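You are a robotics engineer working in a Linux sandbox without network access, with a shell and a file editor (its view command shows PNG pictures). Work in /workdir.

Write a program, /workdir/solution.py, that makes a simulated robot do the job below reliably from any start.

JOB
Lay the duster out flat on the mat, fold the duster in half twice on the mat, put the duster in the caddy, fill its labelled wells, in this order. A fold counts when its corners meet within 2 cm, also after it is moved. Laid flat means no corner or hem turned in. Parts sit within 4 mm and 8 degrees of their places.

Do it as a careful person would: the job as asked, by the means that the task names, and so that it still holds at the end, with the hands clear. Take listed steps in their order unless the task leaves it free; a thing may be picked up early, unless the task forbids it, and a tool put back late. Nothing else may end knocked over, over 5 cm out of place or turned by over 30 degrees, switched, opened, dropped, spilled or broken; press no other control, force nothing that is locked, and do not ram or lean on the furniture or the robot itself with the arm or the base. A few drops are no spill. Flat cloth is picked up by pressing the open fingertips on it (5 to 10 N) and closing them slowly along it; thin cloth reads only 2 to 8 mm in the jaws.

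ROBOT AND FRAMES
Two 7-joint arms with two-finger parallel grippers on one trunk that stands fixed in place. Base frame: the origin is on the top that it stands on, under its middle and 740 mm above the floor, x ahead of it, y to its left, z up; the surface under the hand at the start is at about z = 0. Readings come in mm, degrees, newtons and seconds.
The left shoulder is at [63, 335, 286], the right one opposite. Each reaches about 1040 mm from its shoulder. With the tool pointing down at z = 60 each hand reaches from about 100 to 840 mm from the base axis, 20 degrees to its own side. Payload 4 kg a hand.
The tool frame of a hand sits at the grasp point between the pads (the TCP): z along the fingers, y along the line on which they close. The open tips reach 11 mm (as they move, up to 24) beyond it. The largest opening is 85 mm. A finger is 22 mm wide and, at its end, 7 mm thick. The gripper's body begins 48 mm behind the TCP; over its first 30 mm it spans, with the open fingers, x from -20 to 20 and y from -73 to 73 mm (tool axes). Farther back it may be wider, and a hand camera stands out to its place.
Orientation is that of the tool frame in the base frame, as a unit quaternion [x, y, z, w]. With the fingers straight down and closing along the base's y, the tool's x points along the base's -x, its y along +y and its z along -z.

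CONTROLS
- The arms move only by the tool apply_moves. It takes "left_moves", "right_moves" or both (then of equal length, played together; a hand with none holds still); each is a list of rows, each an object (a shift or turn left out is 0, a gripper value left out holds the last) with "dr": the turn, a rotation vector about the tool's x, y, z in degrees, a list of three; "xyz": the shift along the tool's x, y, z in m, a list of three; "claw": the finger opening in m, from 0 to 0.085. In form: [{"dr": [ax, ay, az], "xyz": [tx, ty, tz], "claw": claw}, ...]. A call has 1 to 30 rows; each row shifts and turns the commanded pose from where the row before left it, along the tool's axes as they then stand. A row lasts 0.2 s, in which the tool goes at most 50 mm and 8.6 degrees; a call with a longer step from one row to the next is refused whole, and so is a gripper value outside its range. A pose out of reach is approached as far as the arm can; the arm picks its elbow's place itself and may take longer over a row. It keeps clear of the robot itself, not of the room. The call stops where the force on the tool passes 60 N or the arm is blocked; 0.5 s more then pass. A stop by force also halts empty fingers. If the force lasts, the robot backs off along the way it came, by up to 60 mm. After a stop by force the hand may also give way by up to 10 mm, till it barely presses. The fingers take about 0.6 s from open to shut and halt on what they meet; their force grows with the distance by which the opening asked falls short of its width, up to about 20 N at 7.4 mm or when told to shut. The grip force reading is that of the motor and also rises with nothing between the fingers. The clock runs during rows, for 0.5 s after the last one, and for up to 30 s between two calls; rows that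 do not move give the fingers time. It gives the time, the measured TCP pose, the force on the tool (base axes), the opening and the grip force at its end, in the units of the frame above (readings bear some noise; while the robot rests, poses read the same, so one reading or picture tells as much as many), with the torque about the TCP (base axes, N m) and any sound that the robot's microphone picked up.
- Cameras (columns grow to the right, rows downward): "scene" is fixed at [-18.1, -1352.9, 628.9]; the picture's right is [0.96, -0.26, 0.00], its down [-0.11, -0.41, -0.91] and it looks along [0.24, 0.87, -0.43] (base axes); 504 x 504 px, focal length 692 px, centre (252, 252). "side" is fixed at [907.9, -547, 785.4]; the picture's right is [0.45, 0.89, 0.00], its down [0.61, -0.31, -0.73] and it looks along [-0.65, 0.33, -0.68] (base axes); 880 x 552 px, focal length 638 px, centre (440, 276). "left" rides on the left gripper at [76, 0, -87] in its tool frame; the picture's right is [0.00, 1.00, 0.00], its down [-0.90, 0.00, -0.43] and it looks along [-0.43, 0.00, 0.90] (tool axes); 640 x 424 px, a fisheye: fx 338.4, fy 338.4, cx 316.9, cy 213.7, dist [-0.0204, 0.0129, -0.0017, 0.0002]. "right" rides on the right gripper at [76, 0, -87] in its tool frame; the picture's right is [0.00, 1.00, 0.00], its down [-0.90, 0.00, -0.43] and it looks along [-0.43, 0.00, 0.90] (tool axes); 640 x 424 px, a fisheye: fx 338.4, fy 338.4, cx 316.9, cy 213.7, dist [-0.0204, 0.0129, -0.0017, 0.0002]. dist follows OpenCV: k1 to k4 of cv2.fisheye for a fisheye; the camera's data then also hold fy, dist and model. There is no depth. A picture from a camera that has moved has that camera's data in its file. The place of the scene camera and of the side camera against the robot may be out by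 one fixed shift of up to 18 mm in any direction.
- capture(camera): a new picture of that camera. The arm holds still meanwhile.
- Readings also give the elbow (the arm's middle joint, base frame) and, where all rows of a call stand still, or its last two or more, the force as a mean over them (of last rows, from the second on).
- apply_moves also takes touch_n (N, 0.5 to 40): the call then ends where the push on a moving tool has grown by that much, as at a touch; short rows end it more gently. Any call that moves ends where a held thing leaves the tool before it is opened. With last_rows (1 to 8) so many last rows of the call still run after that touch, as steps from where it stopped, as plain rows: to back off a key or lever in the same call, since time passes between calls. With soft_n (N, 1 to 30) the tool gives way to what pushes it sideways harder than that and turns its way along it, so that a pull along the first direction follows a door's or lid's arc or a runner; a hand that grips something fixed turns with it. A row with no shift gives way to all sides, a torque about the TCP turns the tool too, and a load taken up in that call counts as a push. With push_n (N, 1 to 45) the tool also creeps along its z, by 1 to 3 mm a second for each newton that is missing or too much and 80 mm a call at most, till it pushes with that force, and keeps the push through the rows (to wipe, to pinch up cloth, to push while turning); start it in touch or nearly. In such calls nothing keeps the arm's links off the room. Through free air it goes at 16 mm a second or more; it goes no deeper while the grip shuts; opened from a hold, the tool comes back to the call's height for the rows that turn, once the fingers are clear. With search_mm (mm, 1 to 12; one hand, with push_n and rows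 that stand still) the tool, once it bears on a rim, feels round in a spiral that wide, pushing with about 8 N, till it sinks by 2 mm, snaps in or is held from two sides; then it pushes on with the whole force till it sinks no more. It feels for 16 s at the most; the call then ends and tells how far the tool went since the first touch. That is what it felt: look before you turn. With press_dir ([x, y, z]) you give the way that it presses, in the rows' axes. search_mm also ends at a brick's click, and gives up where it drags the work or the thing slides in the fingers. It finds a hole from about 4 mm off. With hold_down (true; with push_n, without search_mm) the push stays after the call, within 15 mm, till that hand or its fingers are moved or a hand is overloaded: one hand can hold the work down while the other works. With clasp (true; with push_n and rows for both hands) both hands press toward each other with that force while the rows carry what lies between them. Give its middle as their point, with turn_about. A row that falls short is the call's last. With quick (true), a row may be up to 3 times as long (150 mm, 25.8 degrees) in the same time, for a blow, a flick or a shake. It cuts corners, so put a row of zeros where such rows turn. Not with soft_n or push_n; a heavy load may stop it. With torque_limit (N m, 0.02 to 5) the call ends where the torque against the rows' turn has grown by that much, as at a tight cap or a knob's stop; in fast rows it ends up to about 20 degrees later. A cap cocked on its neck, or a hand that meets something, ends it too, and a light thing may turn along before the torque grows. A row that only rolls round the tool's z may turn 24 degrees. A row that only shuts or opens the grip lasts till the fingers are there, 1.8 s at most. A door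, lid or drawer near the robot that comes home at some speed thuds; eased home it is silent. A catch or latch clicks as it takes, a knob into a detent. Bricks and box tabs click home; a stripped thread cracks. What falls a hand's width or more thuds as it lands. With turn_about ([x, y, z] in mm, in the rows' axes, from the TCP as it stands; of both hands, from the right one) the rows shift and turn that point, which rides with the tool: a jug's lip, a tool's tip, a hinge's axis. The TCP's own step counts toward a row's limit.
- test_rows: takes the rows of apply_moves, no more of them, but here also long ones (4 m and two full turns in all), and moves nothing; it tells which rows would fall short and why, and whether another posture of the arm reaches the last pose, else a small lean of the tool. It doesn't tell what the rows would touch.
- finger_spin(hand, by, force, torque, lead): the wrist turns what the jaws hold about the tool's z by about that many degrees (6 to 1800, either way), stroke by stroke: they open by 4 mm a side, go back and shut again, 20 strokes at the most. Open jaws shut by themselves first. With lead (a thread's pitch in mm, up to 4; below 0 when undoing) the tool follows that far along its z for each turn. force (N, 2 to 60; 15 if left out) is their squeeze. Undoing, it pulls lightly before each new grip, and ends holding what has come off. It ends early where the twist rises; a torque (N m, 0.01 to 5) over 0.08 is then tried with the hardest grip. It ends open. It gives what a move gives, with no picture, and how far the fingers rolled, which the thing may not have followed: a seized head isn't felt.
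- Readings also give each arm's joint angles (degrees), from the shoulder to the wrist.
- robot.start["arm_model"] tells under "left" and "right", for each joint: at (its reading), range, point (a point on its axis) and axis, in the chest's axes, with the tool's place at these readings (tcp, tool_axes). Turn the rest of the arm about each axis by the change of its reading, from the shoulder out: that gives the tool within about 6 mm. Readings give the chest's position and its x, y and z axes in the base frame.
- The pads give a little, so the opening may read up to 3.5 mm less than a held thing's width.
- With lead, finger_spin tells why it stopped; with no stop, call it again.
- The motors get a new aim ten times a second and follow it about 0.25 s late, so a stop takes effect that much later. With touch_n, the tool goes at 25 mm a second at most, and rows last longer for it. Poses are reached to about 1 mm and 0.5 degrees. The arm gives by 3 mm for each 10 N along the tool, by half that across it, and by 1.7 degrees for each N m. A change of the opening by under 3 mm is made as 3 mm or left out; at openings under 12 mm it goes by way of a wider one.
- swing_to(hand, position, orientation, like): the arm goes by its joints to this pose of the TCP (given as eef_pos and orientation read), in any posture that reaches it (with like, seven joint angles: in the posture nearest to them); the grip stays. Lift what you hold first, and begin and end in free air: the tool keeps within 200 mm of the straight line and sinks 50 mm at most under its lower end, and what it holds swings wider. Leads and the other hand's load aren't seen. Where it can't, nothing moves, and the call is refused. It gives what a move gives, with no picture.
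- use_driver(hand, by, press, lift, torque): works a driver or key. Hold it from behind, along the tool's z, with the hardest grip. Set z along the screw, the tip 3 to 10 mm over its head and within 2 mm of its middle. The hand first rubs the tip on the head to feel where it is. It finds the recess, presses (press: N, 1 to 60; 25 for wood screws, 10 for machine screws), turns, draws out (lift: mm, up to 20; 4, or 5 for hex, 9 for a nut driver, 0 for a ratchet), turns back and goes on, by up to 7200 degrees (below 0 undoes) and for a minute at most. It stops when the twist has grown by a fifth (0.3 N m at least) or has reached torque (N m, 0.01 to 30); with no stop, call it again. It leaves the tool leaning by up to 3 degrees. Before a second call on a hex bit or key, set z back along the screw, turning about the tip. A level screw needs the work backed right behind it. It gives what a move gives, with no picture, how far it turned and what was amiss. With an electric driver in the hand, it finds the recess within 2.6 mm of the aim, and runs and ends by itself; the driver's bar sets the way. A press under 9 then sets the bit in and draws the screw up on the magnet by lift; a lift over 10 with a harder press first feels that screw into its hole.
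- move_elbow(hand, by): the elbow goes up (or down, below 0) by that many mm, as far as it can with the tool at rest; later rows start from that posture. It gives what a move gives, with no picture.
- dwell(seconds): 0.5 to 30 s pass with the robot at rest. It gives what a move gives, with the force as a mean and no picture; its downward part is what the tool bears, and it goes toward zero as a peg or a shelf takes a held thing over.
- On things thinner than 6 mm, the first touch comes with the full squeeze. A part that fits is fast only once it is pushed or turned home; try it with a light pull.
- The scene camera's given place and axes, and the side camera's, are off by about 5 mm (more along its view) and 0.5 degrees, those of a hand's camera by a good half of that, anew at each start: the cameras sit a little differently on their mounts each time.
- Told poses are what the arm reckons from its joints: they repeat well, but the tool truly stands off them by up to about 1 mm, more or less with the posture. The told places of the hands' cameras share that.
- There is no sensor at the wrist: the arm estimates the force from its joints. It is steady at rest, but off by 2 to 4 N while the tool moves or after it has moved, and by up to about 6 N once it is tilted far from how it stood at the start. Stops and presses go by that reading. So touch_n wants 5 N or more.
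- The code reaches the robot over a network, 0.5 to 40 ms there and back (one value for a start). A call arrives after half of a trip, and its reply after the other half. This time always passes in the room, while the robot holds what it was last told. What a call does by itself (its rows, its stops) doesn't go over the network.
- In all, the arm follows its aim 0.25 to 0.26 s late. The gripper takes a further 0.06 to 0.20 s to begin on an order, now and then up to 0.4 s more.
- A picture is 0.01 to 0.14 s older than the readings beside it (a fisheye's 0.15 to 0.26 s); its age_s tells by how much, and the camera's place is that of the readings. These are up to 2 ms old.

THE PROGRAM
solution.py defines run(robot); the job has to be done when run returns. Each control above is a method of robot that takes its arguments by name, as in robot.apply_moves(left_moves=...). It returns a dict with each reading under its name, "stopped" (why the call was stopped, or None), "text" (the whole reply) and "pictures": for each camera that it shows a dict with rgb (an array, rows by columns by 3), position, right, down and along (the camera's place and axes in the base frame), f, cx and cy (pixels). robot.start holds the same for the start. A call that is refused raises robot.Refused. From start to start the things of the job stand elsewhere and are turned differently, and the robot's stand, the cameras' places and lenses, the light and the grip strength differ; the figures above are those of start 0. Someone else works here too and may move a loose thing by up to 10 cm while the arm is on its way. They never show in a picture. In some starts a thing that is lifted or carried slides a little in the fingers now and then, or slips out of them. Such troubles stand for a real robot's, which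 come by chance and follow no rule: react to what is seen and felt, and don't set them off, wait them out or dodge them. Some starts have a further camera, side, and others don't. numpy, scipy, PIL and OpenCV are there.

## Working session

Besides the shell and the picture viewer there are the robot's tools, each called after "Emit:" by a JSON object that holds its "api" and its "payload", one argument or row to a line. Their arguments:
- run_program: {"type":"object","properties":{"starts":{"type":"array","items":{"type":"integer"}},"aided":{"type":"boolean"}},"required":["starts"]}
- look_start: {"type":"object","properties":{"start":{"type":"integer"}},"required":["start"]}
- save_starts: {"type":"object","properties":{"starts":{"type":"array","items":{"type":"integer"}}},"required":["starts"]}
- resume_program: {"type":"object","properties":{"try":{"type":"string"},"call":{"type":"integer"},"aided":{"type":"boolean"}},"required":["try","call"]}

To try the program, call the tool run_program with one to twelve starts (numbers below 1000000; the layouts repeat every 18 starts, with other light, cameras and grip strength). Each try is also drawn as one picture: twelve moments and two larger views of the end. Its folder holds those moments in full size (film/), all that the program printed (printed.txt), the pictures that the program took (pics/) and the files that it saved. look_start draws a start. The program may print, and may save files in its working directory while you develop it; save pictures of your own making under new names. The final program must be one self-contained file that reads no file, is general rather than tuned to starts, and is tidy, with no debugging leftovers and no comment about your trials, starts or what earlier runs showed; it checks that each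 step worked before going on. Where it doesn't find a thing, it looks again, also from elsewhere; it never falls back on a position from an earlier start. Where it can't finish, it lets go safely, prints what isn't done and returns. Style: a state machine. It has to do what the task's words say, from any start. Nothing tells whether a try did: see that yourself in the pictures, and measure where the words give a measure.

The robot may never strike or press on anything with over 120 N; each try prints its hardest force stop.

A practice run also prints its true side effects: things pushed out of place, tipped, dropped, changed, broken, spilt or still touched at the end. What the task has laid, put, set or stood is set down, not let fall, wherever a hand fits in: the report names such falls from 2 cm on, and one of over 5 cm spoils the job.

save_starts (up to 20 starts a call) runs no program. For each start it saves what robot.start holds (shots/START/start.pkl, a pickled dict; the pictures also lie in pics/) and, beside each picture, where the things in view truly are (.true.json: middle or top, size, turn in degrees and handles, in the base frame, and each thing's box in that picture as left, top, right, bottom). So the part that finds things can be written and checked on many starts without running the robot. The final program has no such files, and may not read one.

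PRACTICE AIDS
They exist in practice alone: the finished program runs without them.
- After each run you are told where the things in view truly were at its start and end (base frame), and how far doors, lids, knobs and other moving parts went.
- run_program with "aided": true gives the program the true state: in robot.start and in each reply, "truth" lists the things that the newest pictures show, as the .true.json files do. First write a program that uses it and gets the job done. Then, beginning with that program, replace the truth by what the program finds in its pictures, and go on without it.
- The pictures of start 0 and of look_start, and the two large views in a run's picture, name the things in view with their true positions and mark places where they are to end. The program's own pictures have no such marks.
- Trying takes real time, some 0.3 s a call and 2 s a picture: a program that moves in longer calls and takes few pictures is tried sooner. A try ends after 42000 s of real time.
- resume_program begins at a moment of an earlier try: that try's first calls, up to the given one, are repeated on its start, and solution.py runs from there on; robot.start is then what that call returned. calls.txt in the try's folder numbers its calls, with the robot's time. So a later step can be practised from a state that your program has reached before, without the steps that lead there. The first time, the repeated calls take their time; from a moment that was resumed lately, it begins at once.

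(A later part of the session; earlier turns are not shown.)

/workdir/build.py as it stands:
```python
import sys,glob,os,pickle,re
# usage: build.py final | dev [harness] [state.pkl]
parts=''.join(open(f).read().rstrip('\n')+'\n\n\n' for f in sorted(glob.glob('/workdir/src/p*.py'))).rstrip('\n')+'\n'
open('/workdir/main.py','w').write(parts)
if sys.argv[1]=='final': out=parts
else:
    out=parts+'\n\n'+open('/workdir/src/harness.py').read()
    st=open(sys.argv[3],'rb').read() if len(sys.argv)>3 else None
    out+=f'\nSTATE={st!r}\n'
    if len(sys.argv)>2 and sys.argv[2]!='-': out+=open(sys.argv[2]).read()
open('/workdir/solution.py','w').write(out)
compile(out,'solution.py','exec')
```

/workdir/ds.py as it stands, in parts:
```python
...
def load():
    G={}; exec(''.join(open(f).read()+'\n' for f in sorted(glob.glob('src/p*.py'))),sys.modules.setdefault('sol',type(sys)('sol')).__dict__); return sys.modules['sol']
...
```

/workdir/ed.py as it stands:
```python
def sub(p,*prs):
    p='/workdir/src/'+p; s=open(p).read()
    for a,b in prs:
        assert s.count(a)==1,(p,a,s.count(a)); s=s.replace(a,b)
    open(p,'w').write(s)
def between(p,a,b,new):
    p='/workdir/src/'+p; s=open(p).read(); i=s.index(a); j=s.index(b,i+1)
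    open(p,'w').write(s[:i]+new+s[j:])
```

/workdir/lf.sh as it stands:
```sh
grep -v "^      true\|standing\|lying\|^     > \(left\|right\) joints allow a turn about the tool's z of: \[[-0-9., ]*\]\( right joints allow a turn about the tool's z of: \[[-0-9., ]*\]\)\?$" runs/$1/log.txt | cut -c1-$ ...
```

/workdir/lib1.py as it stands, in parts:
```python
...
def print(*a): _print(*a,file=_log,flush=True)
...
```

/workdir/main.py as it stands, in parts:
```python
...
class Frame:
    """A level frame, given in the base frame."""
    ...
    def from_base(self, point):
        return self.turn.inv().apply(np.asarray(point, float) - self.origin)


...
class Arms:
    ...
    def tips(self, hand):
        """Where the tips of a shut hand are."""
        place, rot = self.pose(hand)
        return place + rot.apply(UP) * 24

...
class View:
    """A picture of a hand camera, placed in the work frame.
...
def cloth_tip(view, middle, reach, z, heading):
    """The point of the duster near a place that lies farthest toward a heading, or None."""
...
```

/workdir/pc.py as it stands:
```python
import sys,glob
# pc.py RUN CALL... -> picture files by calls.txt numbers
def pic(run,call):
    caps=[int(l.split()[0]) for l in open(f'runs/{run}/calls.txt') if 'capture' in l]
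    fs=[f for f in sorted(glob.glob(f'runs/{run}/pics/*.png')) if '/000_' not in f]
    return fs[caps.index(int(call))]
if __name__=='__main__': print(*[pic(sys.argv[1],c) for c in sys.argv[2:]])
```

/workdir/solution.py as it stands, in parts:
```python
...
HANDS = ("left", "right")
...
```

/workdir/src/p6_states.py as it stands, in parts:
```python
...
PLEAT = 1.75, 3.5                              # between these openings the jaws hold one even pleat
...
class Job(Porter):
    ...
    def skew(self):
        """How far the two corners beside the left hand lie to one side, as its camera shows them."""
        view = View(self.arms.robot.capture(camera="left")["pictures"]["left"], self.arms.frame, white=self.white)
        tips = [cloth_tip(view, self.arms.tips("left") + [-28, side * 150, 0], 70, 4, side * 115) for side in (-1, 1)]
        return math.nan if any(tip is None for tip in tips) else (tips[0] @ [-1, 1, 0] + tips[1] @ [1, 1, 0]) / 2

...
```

```bash
cd /workdir; cat runs/202_start175/pics/120_left.json | head -c 600; echo; cat > k4.py <<'E'
import pickle,json,sys
from PIL import Image
from main import *
from pc import pic
nm,n,(d,fr,model)=pickle.load(open('runs/203_start175/state_087_fold_once.pkl','rb'))
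F=Frame(); F.__dict__=fr
def sk(run,c):
    f=pic(run,c); P=json.load(open(f[:-4]+'.json')); P['rgb']=np.array(Image.open(f).convert('RGB'))
    v=View(P,F,white=d['white'])
    cam=F.from_base(P['position']); tips=cam+[-76,0,-111]
    t=[cloth_tip(v,tips+[-28,s*150,0],70,4,s*115) for s in(-1,1)]
    return (t[0]@[-1,1,0]+t[1]@[1,1,0])/2,np.round(tips[:2],1),np.round(t,1)[:,:2].tolist()
for a,b in((95,101),(128,134),(161,167)):
    A,B=sk('202_start175',a),sk('202_start175',b); print(round(B[0]-A[0],1),A,B)
for a in (193,223,253): print(sk('202_start175',a))
E
python k4.py; sh lf.sh 206_start175 150 | tail -12; for r in runs/1[89][0-9]_start* runs/203*; do [ -f $r/log.txt ] && grep -H "evenly" $r/log.txt; done | head -30
```

```text
{"position": [149.1, -76.7, 169.7], "right": [-0.7016, -0.7126, -0.004], "down": [-0.6444, 0.632, 0.4304], "along": [-0.3042, 0.3046, -0.9026], "f": 338.4, "cx": 316.9, "cy": 213.7, "fy": 338.4, "dist": [-0.0204, 0.0129, -0.0017, 0.0002], "model": "fisheye", "age_s": 0.236}
7.0 (np.float64(45.33305417702568), array([-67.1,  46. ]), [[-97.2, -141.1], [-94.4, 228.9]]) (np.float64(52.359298932388484), array([-46.4,  47.1]), [[-83.5, -91.7], [-75.8, 188.7]])
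6.5 (np.float64(49.876540035074186), array([-69.8,  51.6]), [[-100.6, -136.9], [-97.8, 233.8]]) (np.float64(56.391114641442854), array([-46.9,  51.1]), [[-84.0, -88.4], [-77.7, 194.8]])
5.6 (np.float64(45.985663893253744), array([-65.2,  48.8]), [[-96.0, -138.3], [-94.6, 228.9]]) (np.float64(51.60260825478091), array([-46.3,  48.5]), [[-83.4, -91.7], [-79.2, 190.8]])
(np.float64(46.19534110722094), array([-64.2,  49. ]), [[-93.6, -138.1], [-91.5, 228.4]])
(np.float64(48.24843210848668), array([-66.5,  50.7]), [[-97.3, -137.1], [-95.9, 232.2]])
(np.float64(52.2215259848002), array([-66.3,  49.1]), [[-99.9, -136.6], [-92.2, 233.4]])
#237 t=483.1 ap r [ 89.4  81.2 227.8] F=[ 2.   0.1 -0.3] gap=85.1 J=[ 22  -7 -28 130  -3  43  -4] 
#238 capture right own [[-102, 47, 4], [259, 44, 1], [267, 53, 1], [-94, 57, 3]] D 368/368 open 0.52 top 18.0
#239 t=485.2 sw l [-70.6 269.5 299.6] F=[-0.2  0.5 -1. ] gap=84.8 J=[ 43  -4  -2 112   0  72   0] 
#240 t=487.5 sw r [ 89.7  81.4 227.7] F=[ 1.4 -0.6 -0.2] gap=85.1 J=[ 53  -7  -1 131   3  43 -11] 
   cloth [[-100, 48], [257, 44], [276, 221], [-94, 223]] sides [357.4 178.  370.  175.5] area 0.491 blunt [14.1 26.9 12.7 13.4]
== align after call 240 rt=917 cpu=1
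== fold_twice after call 240 rt=917 cpu=1
#241 t=488.4 ap l [-70.6 269.5 299.5] F=[-0.1  0.4 -0.9] gap=84.8 J=[ 43  -4  -2 112   0  72   0] 
#241 t=488.4 ap r [ 89.7  81.5 227.8] F=[ 1.4 -0.6 -0.2] gap=85.1 J=[ 53  -7  -1 131   3  43 -11] 
#242 t=489.2 ap l [-70.6 269.5 299.5] F=[-0.1  0.2 -1.1] gap=84.8 J=[ 43  -4  -2 112   0  72   0] 
#242 t=489.2 ap r [ 89.7  81.5 227.8] F=[ 1.4 -0.6 -0.2] gap=85.1 J=[ 53  -7  -1 131   3  43 -11] 
#243 t=489.9 ap l [-92.7 294.2 299.7] F=[-0.1  0.2 -2.2] gap=84.8 J=[ 40  -7   1 114   0  73   6] 
runs/190_start133/log.txt:!! TROUBLE the duster does not rise evenly
```

```bash
cd /workdir && sed -n 1,60p src/p5_job.py && sed -n 1,120p src/p6_states.py
```

```text
# ---------------------------------------------------------------- looking round

HOVER = 155.0                                  # a TCP height at which a hand clears all the items
LEFT_ASIDE = [-70, 270, 300], down(0), 85      # where the left hand waits
HEAPED, RUMPLED, OPEN, FLAT, HALVED, QUARTERED, STOWED = range(7)


class Bench:
    """What is known of the things on the bench, and the ways to look at them."""

    def __init__(self, robot):
        self.arms = Arms(robot)
        self.mount = np.zeros(6)
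        self.white = np.ones(3)
        self.caddy = None
        self.places = {}            # each item's foot and axis
        self.doubts = 0             # how many looks in a row have shown an item at another place
        self.blanks = 0             # how many have not shown it clearly
        self.filled = []            # the items that stand in their wells
        self.stage = HEAPED         # how far the duster has got
        self.shape = None           # the duster as last seen
        self.aim = 0.0              # how far beside the duster's middle line to pinch it
        self.push = 5.5             # how hard to press for that
        self.lead = 45.0            # the heading of the folded duster's closed corner

    def view(self, picture=None):
        picture = picture or self.arms.robot.capture(camera="right")["pictures"]["right"]
        return View(picture, self.arms.frame, self.mount, self.white)

    def view_from(self, pose, left=None):
        """Take the right hand, open, to a pose and look; the left one may go to a pose meanwhile."""
        way = [(*station, 85) for station in self.arms.route("right", pose)]
        self.arms.move(right=way, rest=1, slack=40, **({"left": [left] * len(way)} if left else {}))
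        self.arms.raise_elbow("right")
        return self.view()

    def overhead(self, middle, height):
        """The pose from which the picture is centred on a place and the fingers hide little."""
        return by_camera(at(middle, height), down(90, -13))

    def ground(self, points):
        """The height of what a thing rests on at these places."""
        in_tray = np.abs(self.caddy.local(points)[..., :2]).max(-1) < Caddy.TRAY
        return np.where(in_tray, self.heap() - 8, np.where(self.caddy.distance(points) < 0, Caddy.TOP, 0.0))

    def heap(self):
        return {HEAPED: 56.0, STOWED: 22.0}.get(self.stage, 12.0)

    def first_look(self):
        """Find the caddy, learn from its wells how the camera sits, and give the pictures taken."""
        arms = self.arms
        aside = heading_of(arms.place("left") - arms.foot("left")) - 8
        parked = at(arms.foot("left") + along(aside) * 300, 330), down(aside)
        view, out = self.view(), heading_of(arms.place("right") - arms.foot("right"))
        for turn, reach in ((0, 560), (30, 500), (-25, 500), (15, 400)):
            if find_wells(view):
                break
            view = self.view_from((at(arms.foot("right") + along(out + turn) * reach, 300), down(out + turn)),
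                                  left=parked)
        wells = find_wells(view)
# ---------------------------------------------------------------- the job

FLAT_MIDDLE = (83.0, 46.0)                     # where the flat duster clears the robot's feet
SPINE = np.array([[271.0, 224], [-93, 223]])   # where the ends of the first fold lie within reach
HANG = 216.0                                   # the v at which the strip's end is held up
STROKES = down(5, 16, 85), down(45, 28, 35), down(0), down(0, 5)      # how the hands reach its corners
NEAREST = {"right": [-90, -128, 0], "left": [-150, 100, 0]}           # the least u and v of a stroke
READY = {"right": ([135, 20, 150], down(45, 15, 85), 0), "left": ([0, 250, 170], down(0), 0)}
STEPS = "spread", "lay_anew", "smooth", "fold_once", "align", "put_in", "fill"      # for each stage
NO_CLOTH = 0.7                                 # jaws that are shut farther than this are empty
PLEAT = 1.75, 3.5                              # between these openings the jaws hold one even pleat
TWO_LAYERS = 2.8                               # the least opening of jaws that hold both layers of the strip
TWO_FACES = 2.1                                # the same, where they hold them flat
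OVERHANG = 18.0                                # how far the duster in the tray may seem to reach over its walls
HANDS_APART = 280.0                            # the distance at which the hands can turn freely
MOST_VISITS = {"choose": 200, "recover": 50, "park": 40, "fill": 30}      # for other states: 8


class Job(Porter):
    """The state machine.  Each state does one step, checks it and names the next state."""

    def run(self, state="survey"):
        visits = collections.Counter()
        while state != "done" and visits[state] < MOST_VISITS.get(state, 8):
            visits[state] += 1
            try:
                state = getattr(self, state)()
            except Trouble as trouble:
                print(f"{state}: {trouble}")
                state = "recover"
        self.finish(state == "done")

    def survey(self):
        """Find the caddy, the mat and the items."""
        self.arms.frame = Frame()
        pictures = self.first_look()
        pictures.append(self.find_frame(pictures[-1]))
        self.arms.raise_elbow("left", 20)
        self.find_items([self.view(pictures[2]), self.view(pictures[-1])])
        return "choose"

    def choose(self):
        """Name the step that is due."""
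        if self.to_park():
            return "park"
        return "check" if len(self.filled) == len(ITEMS) else STEPS[self.stage]

    def recover(self):
        """Put down what the hands hold, and look where everything is."""
        self.clear_hands()
        if self.caddy is None:
            return "survey"
        views = [self.view_from(by_camera([420, 150, 360], down(-60, 5)), left=LEFT_ASIDE),
                 self.view_from(self.overhead([220, 60], 470))]
        self.check_caddy(views[1])
        self.find_items(views)
        if self.stage != STOWED:
            self.find_stage()
        return "choose"

    def check(self):
        """See that the duster lies in the tray and each item stands in its well."""
        views = [self.view_from(self.overhead(self.caddy.place(ahead, 60), 330)) for ahead in (-80, 40)]
        for name in ITEMS:
            if self.seated(name, views, 8)[1] < 0.15 and name in trace_wells(views[0], self.caddy):
                self.filled.remove(name)
                raise Trouble(f"the {name} is not seen in its well")
        return "done"

    def finish(self, done):
        """Take the hands clear, and say what is left undone."""
        try:
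            self.clear_hands()
        except Trouble as trouble:
            print(f"the hands may not be clear: {trouble}")
        steps = {FLAT: "lay the duster flat", HALVED: "fold it once", QUARTERED: "fold it again",
                 STOWED: "put it in the caddy"}
        left = [step for stage, step in steps.items() if self.stage < stage]
        left += [f"put the {name} in its well" for name in Caddy.WELLS if name not in self.filled]
        print("The job is done." if done else "Not done: " + ", ".join(left or ["the last check"]) + ".")

    def put_down(self):
        """Lower what the hands hold till it rests on something."""
        arms = self.arms
        gripping = [hand for hand in HANDS if arms.gap(hand) > NO_CLOTH and arms.now[hand + "_grip_force"] > 8]
        if "right" in gripping and arms.gap("right") > 18:
            arms.go(right=(at(arms.place("right"), 20), None), step=3, touch_n=6)
        elif gripping and self.stage < QUARTERED and max(arms.place(hand)[2] for hand in gripping) > 140:
            lowered = {"left": ([-20, 260, 40], down(0)), "right": ([0, 60, 40], down(0))}
            if "left" not in gripping:
                arms.go(left=LEFT_ASIDE, slack=60)
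            elif "right" not in gripping:
                arms.go(right=([330, -40, 300], down(0)), slack=60)
            arms.go(**{hand: lowered[hand] for hand in gripping}, step=25, slack=60)

    def clear_hands(self):
        """Set down an item or lay down the duster, open the hands and raise them."""
        arms = self.arms
        for _ in range(3):
            try:
                self.put_down()
                break
            except Trouble:
                for hand in HANDS:
                    arms.raise_elbow(hand)
        arms.jaws(**{hand: min(85, arms.gap(hand) + 22) for hand in HANDS})
        with contextlib.suppress(Trouble):
            arms.go(**{hand: (at(arms.place(hand), max(HOVER + 30, arms.place(hand)[2])), None) for hand in HANDS},
                    step=30, slack=60)
        if min(arms.place(hand)[2] for hand in HANDS) < HOVER - 30:
            raise Trouble("the hands could not be raised")
        apart = at(arms.place("left") - arms.place("right"), 0)
        if np.linalg.norm(apart) < HANDS_APART - 10:
            arms.shift(left=unit(apart) * HANDS_APART - apart, slack=60)
        arms.raise_elbow("right", 70)

    # ---- the items

    def to_park(self):
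        """The items that have to be stood somewhere else first."""
```

```bash
cd /workdir && sed -n 120,620p src/p6_states.py
```

```text
        """The items that have to be stood somewhere else first."""
        return [name for name, (foot, axis) in self.places.items() if name not in self.filled
                and (axis[2] < 0.7 or foot[2] > 8 or in_the_way(foot) and self.stage != STOWED)]

    def neighbours(self, name):
        """The loose items that stand right beside an item."""
        outside = item_points(ITEMS[name], *self.places[name])
        return [other for other, (foot, _) in self.places.items() if other not in (name, *self.filled)
                and min(span(point, foot) for point in outside) < ITEMS[other].width / 2 + 25]

    def park(self):
        """Stand one item that has fallen, or is in the way of the duster or of such an item, on a free place."""
        waiting = sorted(self.to_park(), key=lambda name: -self.places[name][0][1])
        choices = [(name, least) for names, least in ((waiting, 12), (waiting, 5), (self.neighbours(waiting[0]), 1),
                                                      (waiting, 1), (waiting, -4)) for name in names]
        grasps = ((name, least, self.grasp_pose(name, least)) for name, least in choices)
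        name, least, grasp = next((choice for choice in grasps if choice[2]), (waiting[0], 0, None))
        if grasp is None or self.doubts > 2:
            self.doubts = 0
            self.roll_clear(name)
            return "recover"
        if self.sight(name, grasp):
            self.stand_down(name, self.take(name, self.grasp_pose(name, least) or grasp))
        return "choose"

    def fill(self):
        """Stand the next item in its well."""
        name = next(name for name in Caddy.WELLS if name not in self.filled)
        grasp = self.grasp_pose(name, 3, for_well=True)
        for_well = grasp is not None
        grasp = grasp or self.grasp_pose(name, 1) or self.grasp_pose(name, -4)
        if grasp is None:
            raise Trouble(f"the {name} cannot be reached")
        if self.sight(name, grasp):
            hold = self.take(name, self.grasp_pose(name, 1, for_well) or grasp)
            if not for_well:
                self.stand_down(name, hold)
            elif self.insert(name, hold):
                self.filled.append(name)
        return "choose"

    # ---- looking at the duster

    def holding(self, *hands):
        for hand in hands:
            if self.arms.gap(hand) < NO_CLOTH:
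                raise Trouble(f"the {hand} hand has no cloth")

    def see_cloth(self, middle, height, reach=300):
        """Take the left hand aside and look down on the duster."""
        view = self.view_from(self.overhead(middle, height), left=LEFT_ASIDE)
        for hand in HANDS:
            self.arms.raise_elbow(hand, 20)
        self.shape = find_cloth(view, at(middle, 0), reach, MAT_TOP + 3)
        if self.shape is None:
            raise Trouble("the duster was not found")

    def overhang(self):
        """How far the duster, as last seen, reaches over the tray's walls."""
        return np.abs(self.caddy.local(self.shape.outline)[:, :2]).max() - Caddy.TRAY

    def find_stage(self):
        """Look for the duster on the whole bench and tell from its shape how far it has got."""
        self.see_cloth([280, 30], 500, 480)
        if self.stage == HEAPED and self.overhang() < 60:
            return
        self.see_cloth(np.clip(self.shape.middle[:2], [90, -60], [520, 135]), 480 if self.stage < HALVED else 360, 380)
        if self.stage >= HALVED and self.shape.lies_quartered():
            self.stage = STOWED if self.overhang() < OVERHANG else QUARTERED
        elif self.stage >= FLAT and self.shape.measures(*ROUGH_HALF):
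            self.stage = HALVED
        else:
            self.stage = OPEN if self.shape.lies_open() else RUMPLED

    def tray_corners(self):
        """Look into the tray; give the duster's two corners on the mat's side in the tray's frame."""
        for _ in range(2):
            view = self.view_from(by_camera(self.caddy.place(-20, 30, 300), down(self.caddy.heading + 15, -12)))
            if self.check_caddy(view):
                break
        caddy = self.caddy
        tips = [cloth_tip(view, caddy.place(-85, side * 85), 62, 8, caddy.heading + side * 135) for side in (1, -1)]
        if any(tip is None for tip in tips):
            raise Trouble("the duster's corners were not found")
        return [caddy.local(tip) for tip in tips]

    # ---- laying it flat

    def tray_grips(self):
        """For each hand, a corner of the duster in the tray, the place to pinch it at, the rotation and the opening."""
        left, right = self.tray_corners()
        caddy = self.caddy
        place = caddy.place(max(right[0] + 18, -92), max(right[1] + 22, -85), 8)
        grips = {"right": (right, place, down(caddy.heading + 20, 10, caddy.heading), 24)}
        for lean in range(14, 36, 4):
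            rot = down(caddy.heading, -lean)
            off_wall = 2 + 11 / math.cos(math.radians(lean)) + 22 * math.tan(math.radians(lean))
            place = caddy.place(max(left[0] + 12, off_wall - Caddy.TRAY), min(left[1] - 26, 78), 8)
            if self.arms.reaches("left", (at(place, 100), rot)):
                break
        return {**grips, "left": (left, place, rot, 38)}

    def take_corners(self):
        """Pinch and raise two neighbouring corners of the duster in the tray; give the length of hem between the hands."""
        arms, grips = self.arms, self.tray_grips()
        arms.raise_elbow("right", 20)
        empty, insets = list(grips), {}
        for deeper in (0, 6, 12, 3):
            for hand in empty:
                corner, place, rot, opening = grips[hand]
                place = place + along(self.caddy.heading) * deeper
                way = [(*by_tips(place + UP * 60, rot, opening), opening), by_tips(place, rot, opening)]
                if span(arms.place(hand), place) > 100 and hand == "left":
                    way.insert(0, (place + [-110, 50, 200], rot, opening))
                arms.move(**{hand: way})
                arms.pinch([hand], opening, 7)
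                insets[hand] = abs(self.caddy.local(place)[1] - corner[1])
            with contextlib.suppress(Trouble):
                arms.shift(left=UP * 75, right=UP * 75, step=25, rest=2)
            empty = [hand for hand in grips if arms.gap(hand) < NO_CLOTH]
            if not empty:
                return CLOTH - 28 - sum(insets.values())
            arms.go(**{hand: by_tips(place + UP * (60 if hand in empty else 4), rot)
                       for hand, (_, place, rot, _) in grips.items()}, step=25)
        raise Trouble("the duster's corners could not be pinched")

    def spread(self):
        """Lift the duster out of the tray by two neighbouring corners and lay it out."""
        arms, reach = self.arms, self.take_corners()
        level = (arms.place("left") + arms.place("right"))[1] / 2
        arms.move(step=30, rest=5, **both([
            side_by_side([370, 0.7 * level + 15, 206], -90, 220, down(0, -22), down(20, 10, 0)),
            side_by_side([345, 0.3 * level + 50, 336], -90, reach - 25, down(0, -26), down(22)),
            side_by_side([330, 75, 396], -90, reach - 4, *HANGING)]))
        return self.lay_out(reach)

    def pinch_pleats(self, poses, opening, push):
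        """Pinch a pleat with each of the hands at its pose, and ease off."""
        arms = self.arms
        arms.jaws(**dict.fromkeys(poses, opening))
        arms.go(**poses)
        offset = max(arms.force(hand)[2] for hand in poses)
        arms.pinch(poses, opening, push + min(max(offset - 1, 0), 3))
        arms.shift(**dict.fromkeys(poses, UP * 3), rest=3)

    def pinch_top_layer(self, hand, pose):
        """Pinch from a wider or a narrower opening till the jaws hold one layer, as far as that can be done."""
        opening = 33
        for _ in range(5):
            self.pinch_pleats({hand: pose}, opening, 5.5)
            if PLEAT[0] < self.arms.gap(hand) <= TWO_LAYERS:
                return
            opening += 3 if self.arms.gap(hand) < TWO_LAYERS else -4

    def lay_anew(self):
        """Take a duster that lies badly by the ends of one hem and lay it out again."""
        arms = self.arms
        ends = self.shape.neighbours()
        if ends is None:
            raise Trouble("no corners of the duster were found")
        poses = {}
        for (hand, end), rot in itertools.product(zip(("right", "left"), ends), STROKES[:3]):
            pose = by_tips(at(end, 7), rot, 36)
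            clear = self.caddy.distance(end) > 35 and span(end, arms.trunk()) > 105
            if clear and arms.reaches(hand, pose) and self.room_at(pose, None, 36) > -26:
                poses[hand] = pose
        if not poses:
            raise Trouble("the duster's corners cannot be reached")
        arms.move(**{hand: [(at(place, 190), rot, 36 * (len(poses) - 1)), (place, rot)]
                     for hand, (place, rot) in poses.items()})
        if len(poses) == 1:
            hand, = poses
            way = at({"left": [-40, 325], "right": [60, 100]}[hand] - poses[hand][0][:2], 0)
            arms.drag(**{hand: unit(way) * min(130, np.linalg.norm(way))})
            arms.shift(**{hand: UP * 130})
            self.see_cloth([110, 100], 500, 380)
            return "lay_anew"
        for hand, pose in poses.items():
            self.pinch_top_layer(hand, pose)
        arms.shift(left=UP * 60, right=UP * 60, step=25, rest=2)
        self.holding(*HANDS)
        width = min(max(span(*ends) - 8, 200), CLOTH - 54)
        arms.move(step=30, **both([side_by_side([120, 110, 190], -90, width, down(-15, 10, 180), down(20, 10, 100)),
                                   side_by_side([330, 75, 396], -90, width - 20, *HANGING)]))
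        arms.swing("left", arms.pose("left"), 10)
        arms.move(touch_n=8, rest=4, **both([side_by_side([330, 75, 396], -90, CLOTH - 52, *HANGING)]))
        return self.lay_out(span(*map(arms.tips, HANDS)))

    def lay_out(self, reach):
        """Lower the hanging duster onto its hem and draw it down over the mat."""
        arms = self.arms
        self.holding(*HANDS)
        arms.move(step=25, **both([
            side_by_side([330, 75, 346], -90, reach - 4, down(-10, 26, 175), down(25, 5, 90)),
            side_by_side([305, 74, 328], -90, reach - 2, down(-10, 24, 175), down(26, 8, 95)),
            side_by_side([250, 72, 304], -90, reach, down(-10, 22, 175), down(28, 12, 100)),
            side_by_side([95, 65, 146], -90, reach + 3, down(-15, 10, 180), down(35, 25, 100))]))
        arms.move(step=20, **both([side_by_side([-62, 50, 12], -90, reach, down(-20, 5, 90), down(30, 15, 85))]))
        arms.jaws(left=35, right=35)
        arms.shift(left=[10, 10, 120], right=[10, -5, 120])
        self.see_cloth([90, 45], 480)
        if not self.shape.lies_open():
            raise Trouble("the duster does not lie open")
        self.stage = OPEN
        return "choose"

    def smooth(self):
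        """Draw opposite corners to their places with the fingertips, till the duster lies flat and square."""
        sides, rolled = [], []
        for _ in range(20):
            shape = self.shape
            shifts = at(FLAT_MIDDLE, shape.corners[0, 2]) + OUTWARD * (CLOTH / 2 - 2) - shape.corners
            misses = np.linalg.norm(shifts, axis=1)
            if shape.measures(CLOTH - 4, CLOTH - 4, 6) and misses.max() < 13:
                self.stage = FLAT
                return "choose"
            if not shape.lies_open():
                break
            sides.append(shape.sides)
            longest = np.max(sides[-3:], axis=0)
            blunt = max((longest.argmin(), (longest.argmin() + 1) % 4),
                        key=lambda end: (-rolled.count(end), max(shape.bluntness[end], 20), OUTWARD[end] @ [2, 1, 0]))
            if len(sides) >= (5 if rolled or shape.bluntness[blunt] < 22 else 3) and longest.min() < CLOTH - 20:
                self.stroke({blunt: ([55, 55, 0], -OUTWARD[blunt] * 70)})
                sides, rolled = [], [*rolled, blunt]
            else:
                pair = (0, 2) if misses[::2].max() > misses[1::2].max() else (1, 3)
                self.stroke({i: ([24, 15, 0], shifts[i] * min(1, 60 / misses[i])) for i in pair})
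            self.see_cloth([90, 45], 480)
        print("smooth: the duster does not lie flat")
        self.stage = RUMPLED
        return "choose"

    def stroke(self, strokes):
        """Draw the duster along by some corners, each given with how far inside it to press, and the shift.

        Drawn outward, a corner pulls the cloth flat; drawn inward, it rolls out what is turned under.
        """
        arms, ways, shifts = self.arms, {}, {}
        for i, (inside, shift) in strokes.items():
            hand = "right" if i < 2 or i + 1 in strokes else "left"
            place = np.maximum(self.shape.corners[i] - OUTWARD[i] * inside, NEAREST[hand])
            poses = (by_tips(at(place, 4.5), tip_over(95, lean) * STROKES[i]) for lean in (0, 6, 12, 18))
            pose = next((pose for pose in poses if hand == "left" or arms.posture(hand, pose)[1] < 3), None)
            if pose is not None:
                ways[hand], shifts[hand] = [READY[hand], (pose[0] + UP * 70, pose[1]), pose], shift
        if ways:
            arms.move(**ways)
            arms.drag(**shifts)
            arms.move(**{hand: [(arms.place(hand) + UP * 80, None), READY[hand]] for hand in ways})

    # ---- folding it and putting it away

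    def skew(self):
        """How far the two corners beside the left hand lie to one side, as its camera shows them."""
        view = View(self.arms.robot.capture(camera="left")["pictures"]["left"], self.arms.frame, white=self.white)
        tips = [cloth_tip(view, self.arms.tips("left") + [-28, side * 150, 0], 70, 4, side * 115) for side in (-1, 1)]
        return math.nan if any(tip is None for tip in tips) else (tips[0] @ [-1, 1, 0] + tips[1] @ [1, 1, 0]) / 2

    def fold_once(self):
        """Lift the duster by the ends of its middle line and lay the two halves down together."""
        arms, corners = self.arms, self.shape.corners
        ends = (corners[0] + corners[3]) / 2, (corners[1] + corners[2]) / 2
        heading, distance = heading_of(ends[1] - ends[0]), span(*ends) - 56
        middle, rot = sum(ends) / 2 + [0, self.aim, 0], down(heading)
        places = [middle + along(heading) * side * distance / 2 for side in (-1, 1)]

        def line(*places):
            return both(side_by_side(place, 0, distance - 2, down(0), down(0)) for place in np.array(places, float))

        def pleated():
            return all(PLEAT[0] < arms.gap(hand) < PLEAT[1] for hand in HANDS)

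        def over_ends(height):
            return {hand: by_tips(at(place, height), rot, 36) for hand, place in zip(HANDS, places)}

        arms.go(right=(at(places[1], 170), rot, 36), left=(at(places[0] + [15, 60, 0], 190), rot, 36))
        arms.go(**over_ends(60), rest=1)
        skew = self.skew()
        self.pinch_pleats(over_ends(6), 36, self.push)
        if not pleated():
            self.push = np.clip(self.push + (1 if min(map(arms.gap, HANDS)) <= PLEAT[0] else -0.5), 5, 9)
            raise Trouble("the duster was not pinched evenly")
        arms.move(step=25, rest=1, **line((102, middle[1], 60)))
        skew = np.nan_to_num(self.skew() - skew)
        if not pleated() or not -8 < skew < 4.5:
            self.aim = np.clip(self.aim + skew / 3, -2.5, 2.5)
            arms.move(step=15, **line((middle[0], middle[1], 12)))
            raise Trouble("the duster does not rise evenly")
        arms.move(step=25, rest=4, **line((106, middle[1], 195)))
        arms.move(step=10.5, **line((102, middle[1] - 70, 195)))
        self.holding(*HANDS)
        arms.move(step=20, **line(*LAYING))
        arms.jaws(left=36, right=36)
        arms.shift(left=UP * 90, right=UP * 90)
        self.see_cloth([90, 135], 330)
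        if not self.shape.measures(*ROUGH_HALF):
            raise Trouble("the first fold is not even")
        self.stage = HALVED
        return "choose"

    def align(self):
        """Where the strip has shifted or is wrinkled, draw the ends of its fold to their places."""
        for _ in range(5):
            misses = SPINE - self.shape.corners[2:, :2]
            shifts = np.c_[np.clip(misses, [-110, 0], [110, 60]), [0, 0]]
            if not self.shape.measures(*ROUGH_HALF) or self.shape.hems_differ():
                break
            if self.shape.measures(*HALF) and np.abs(shifts).max() < 22:
                return "fold_twice"
            self.stroke({2: ([25, 12, 0], shifts[0]), 3: ([25, 12, 0], shifts[1])})
            self.see_cloth([110, 135], 360)
        print("align: the first fold is not even")
        self.stage = RUMPLED
        return "choose"

    def lift_spine(self):
        """Pinch the strip's near end at its fold with the left hand, and raise it."""
        arms, corners = self.arms, self.shape.corners
        outward = heading_of(corners[2] + corners[1] - corners[3] - corners[0])
        place = self.shape.end_at(corners[2, 1] - 13) - along(outward) * 21
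        rot = tip_over(90, 3) * down(88 + outward, 8, outward)
        arms.move(left=[([90, 250, 220], down(60), 54), by_tips(place + UP * 100, rot, 54)],
                  right=[([300, 50, 180], down(120, 15, -15)), by_camera([place[0] + 75, HANG - 105, 200], down(150, 28, -15))])
        for push in (6, 7.5, 9):
            arms.move(left=[by_tips(place + UP * height, rot, 54) for height in (40, 9)])
            arms.pinch(["left"], 54, push, inward=-along(outward))
            if arms.gap("left") > TWO_LAYERS:
                grip = at(arms.tips("left"), 0)
                arms.move(left=[by_tips(grip + [8, 2, 25], across(0, 8)), by_tips([grip[0] - 5, HANG, 92], across(-25, 10))],
                          step=15, rest=2)
                return
            arms.jaws(left=54)
        raise Trouble("the strip's end could not be pinched")

    def take_hems(self):
        """Take the corner that hangs from the left hand by its faces, so that it gets no crease."""
        arms = self.arms
        lookout, rot = arms.pose("right"), down(145, 55, -5)
        for deeper, behind in ((0, 7), (3, 12), (6, 3), (3, 19), (6, 12)):
            self.holding("left")
            tip = cloth_tip(self.view(), arms.tips("left") + [50, -85, 0], 70, 2, -5)
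            if tip is not None:
                place = by_tips([tip[0] - 34 - deeper, 0.6 * tip[1] + 0.4 * (HANG - 95) + 21, 12], rot)[0]
                around = place + [0, behind, 2]
                before = around - rot.apply(UP) * 55
                arms.move(right=[(before, rot, 46), (around, rot), (around, rot, 34), (place, rot)], step=15)
                arms.jaws(right=0)
                if arms.gap("right") > TWO_FACES:
                    return
                arms.move(right=[(None, None, 34), (before, rot), (*lookout, 85)], rest=2)
        arms.go(left=by_tips(at(arms.tips("left") + [10, 60, 0], 14), across(0, 8)), step=15)
        raise Trouble("the strip's hanging corner was not caught")

    def fold_twice(self):
        """Hold the strip's near end by both corners, draw it clear of the trunk and turn it over onto the far end."""
        arms = self.arms
        self.lift_spine()
        self.take_hems()
        corner, heading = np.array([10.0, 60.0, 0.0]), 0.0
        arms.move(**page_poses(corner - along(0) * 35, heading, 0, 1), step=15)
        for first, last in ((0, 4), (4, 6)):
            self.holding(*HANDS)
            arms.move(**page_poses(corner, heading, first, last), step=20, rest=1)
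            view = self.view()
            seen = cloth_tip(view, corner, 55, 5, -135)
            corner = corner if seen is None else at(seen, 0)
            seen = None if first else cloth_tip(view, corner + [0, 175, 0], 50, 10, 135)
            heading = heading if seen is None else np.clip(heading_of(seen - corner) - 87.5, -8, 8)
        arms.move(**page_poses(corner, heading, 6, 7), step=20)
        arms.jaws(right=20)
        place = arms.place("right")
        arms.move(right=[(place + [-40, -6, 16], None), (place + [-45, -30, 70], None)], step=15)
        arms.jaws(left=44)
        arms.shift(left=[-45, 0, -2], step=10)
        arms.go(left=(arms.place("left") + [0, 50, 120], None), right=(arms.place("right") + [70, 0, 50], across(0, 0)))
        self.lead = 45.0
        self.see_cloth([105, 135], 300)
        if not self.shape.lies_quartered():
            raise Trouble("the second fold is not even")
        self.stage = QUARTERED
        return "choose"

    def put_in(self):
        """Take the folded duster by its closed corner, which ties all the layers, and draw it into the tray."""
        arms, shape = self.arms, self.shape
        self.check_caddy(self.view_from(self.overhead(self.caddy.place(-90, 130), 300)))
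        caddy = self.caddy
        corner = shape.corners[np.argmax(shape.corners @ along(self.lead))]
        outward = heading_of(corner - shape.middle) - 45
        place = at(corner - along(outward) * 10 - along(outward + 90) * 20, 0 if caddy.distance(corner) > 0 else 4)
        rot = down(outward + 90, 12, outward)
        arms.move(right=[(*by_tips(place + UP * 90, rot, 52), 52), by_tips(place + UP * 14, rot, 52)])
        arms.pinch(["right"], 52, inward=-along(outward))
        way = [(np.array([205.0, 195, 30]), -10), (np.array([255.0, 145, 40]), -30)]
        way += [(caddy.place(ahead, left, z), caddy.heading + turn) for ahead, left, z, turn in INTO_TRAY]
        onward = along(caddy.heading - 45)
        way = [step for step in way[:-1] if (step[0] - place) @ onward > 20] + way[-1:]
        for part in way[:2], way[2:-3], way[2:][-3:]:
            self.holding("right")
            if part:
                arms.move(right=[by_tips(tips, down(turn + 90, 18, turn)) for tips, turn in part], step=20)
                self.lead = 22 + part[-1][1] * 0.75 if arms.gap("right") > NO_CLOTH else self.lead - 15
        arms.jaws(right=25)
        arms.shift(right=along(caddy.heading - 90) * 15 + UP * 80)
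        self.see_cloth(caddy.place(0, 30)[:2], 330, 250)
        if self.overhang() > OVERHANG or not self.shape.lies_quartered():
            raise Trouble("the duster does not lie folded in the tray")
        self.stage = STOWED
        return "choose"


def run(robot):
    Job(robot).run()
```

```bash
cd /workdir && cat > e_207.py <<'EOF'
from ed import *
sub('p6_states.py',
("""            self.push = np.clip(self.push + (1 if min(map(arms.gap, HANDS)) <= PLEAT[0] else -0.5), 5, 9)
""","""            harder = min(map(arms.gap, HANDS)) <= PLEAT[0] and self.push < 8
            self.aim, self.push = 0.0, self.push + 1 if harder else 5.0
"""),
("""        skew = np.nan_to_num(self.skew() - skew)
""","""        skew = np.nan_to_num(self.skew() - skew - self.aim)
"""),
("""MOST_VISITS = {"choose": 200, "recover": 50, "park": 40, "fill": 30}      # for other states: 8
""","""MOST_VISITS = {"choose": 200, "recover": 50, "park": 40, "fill": 30, "smooth": 18, "fold_once": 15}      # others: 8
"""))
EOF
python e_207.py && python build.py final && wc -l solution.py && grep -n "open(\|pickle\|truth\|log(" solution.py; cp solution.py keep/solution_207.py; rm -rf keep/src_207; cp -r src keep/src_207; python -m pyflakes solution.py 2>/dev/null | head
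```

```text
2016 solution.py
438:        tones = np.log(self.rgb + 0.1)
741:        one, other = (np.log(view.colours(feet[:, None] + np.array(marks) @ frames) + 0.1) for marks in pair)
945:    def lies_open(self):
1674:            self.stage = OPEN if self.shape.lies_open() else RUMPLED
1803:        if not self.shape.lies_open():
1818:            if not shape.lies_open():
```

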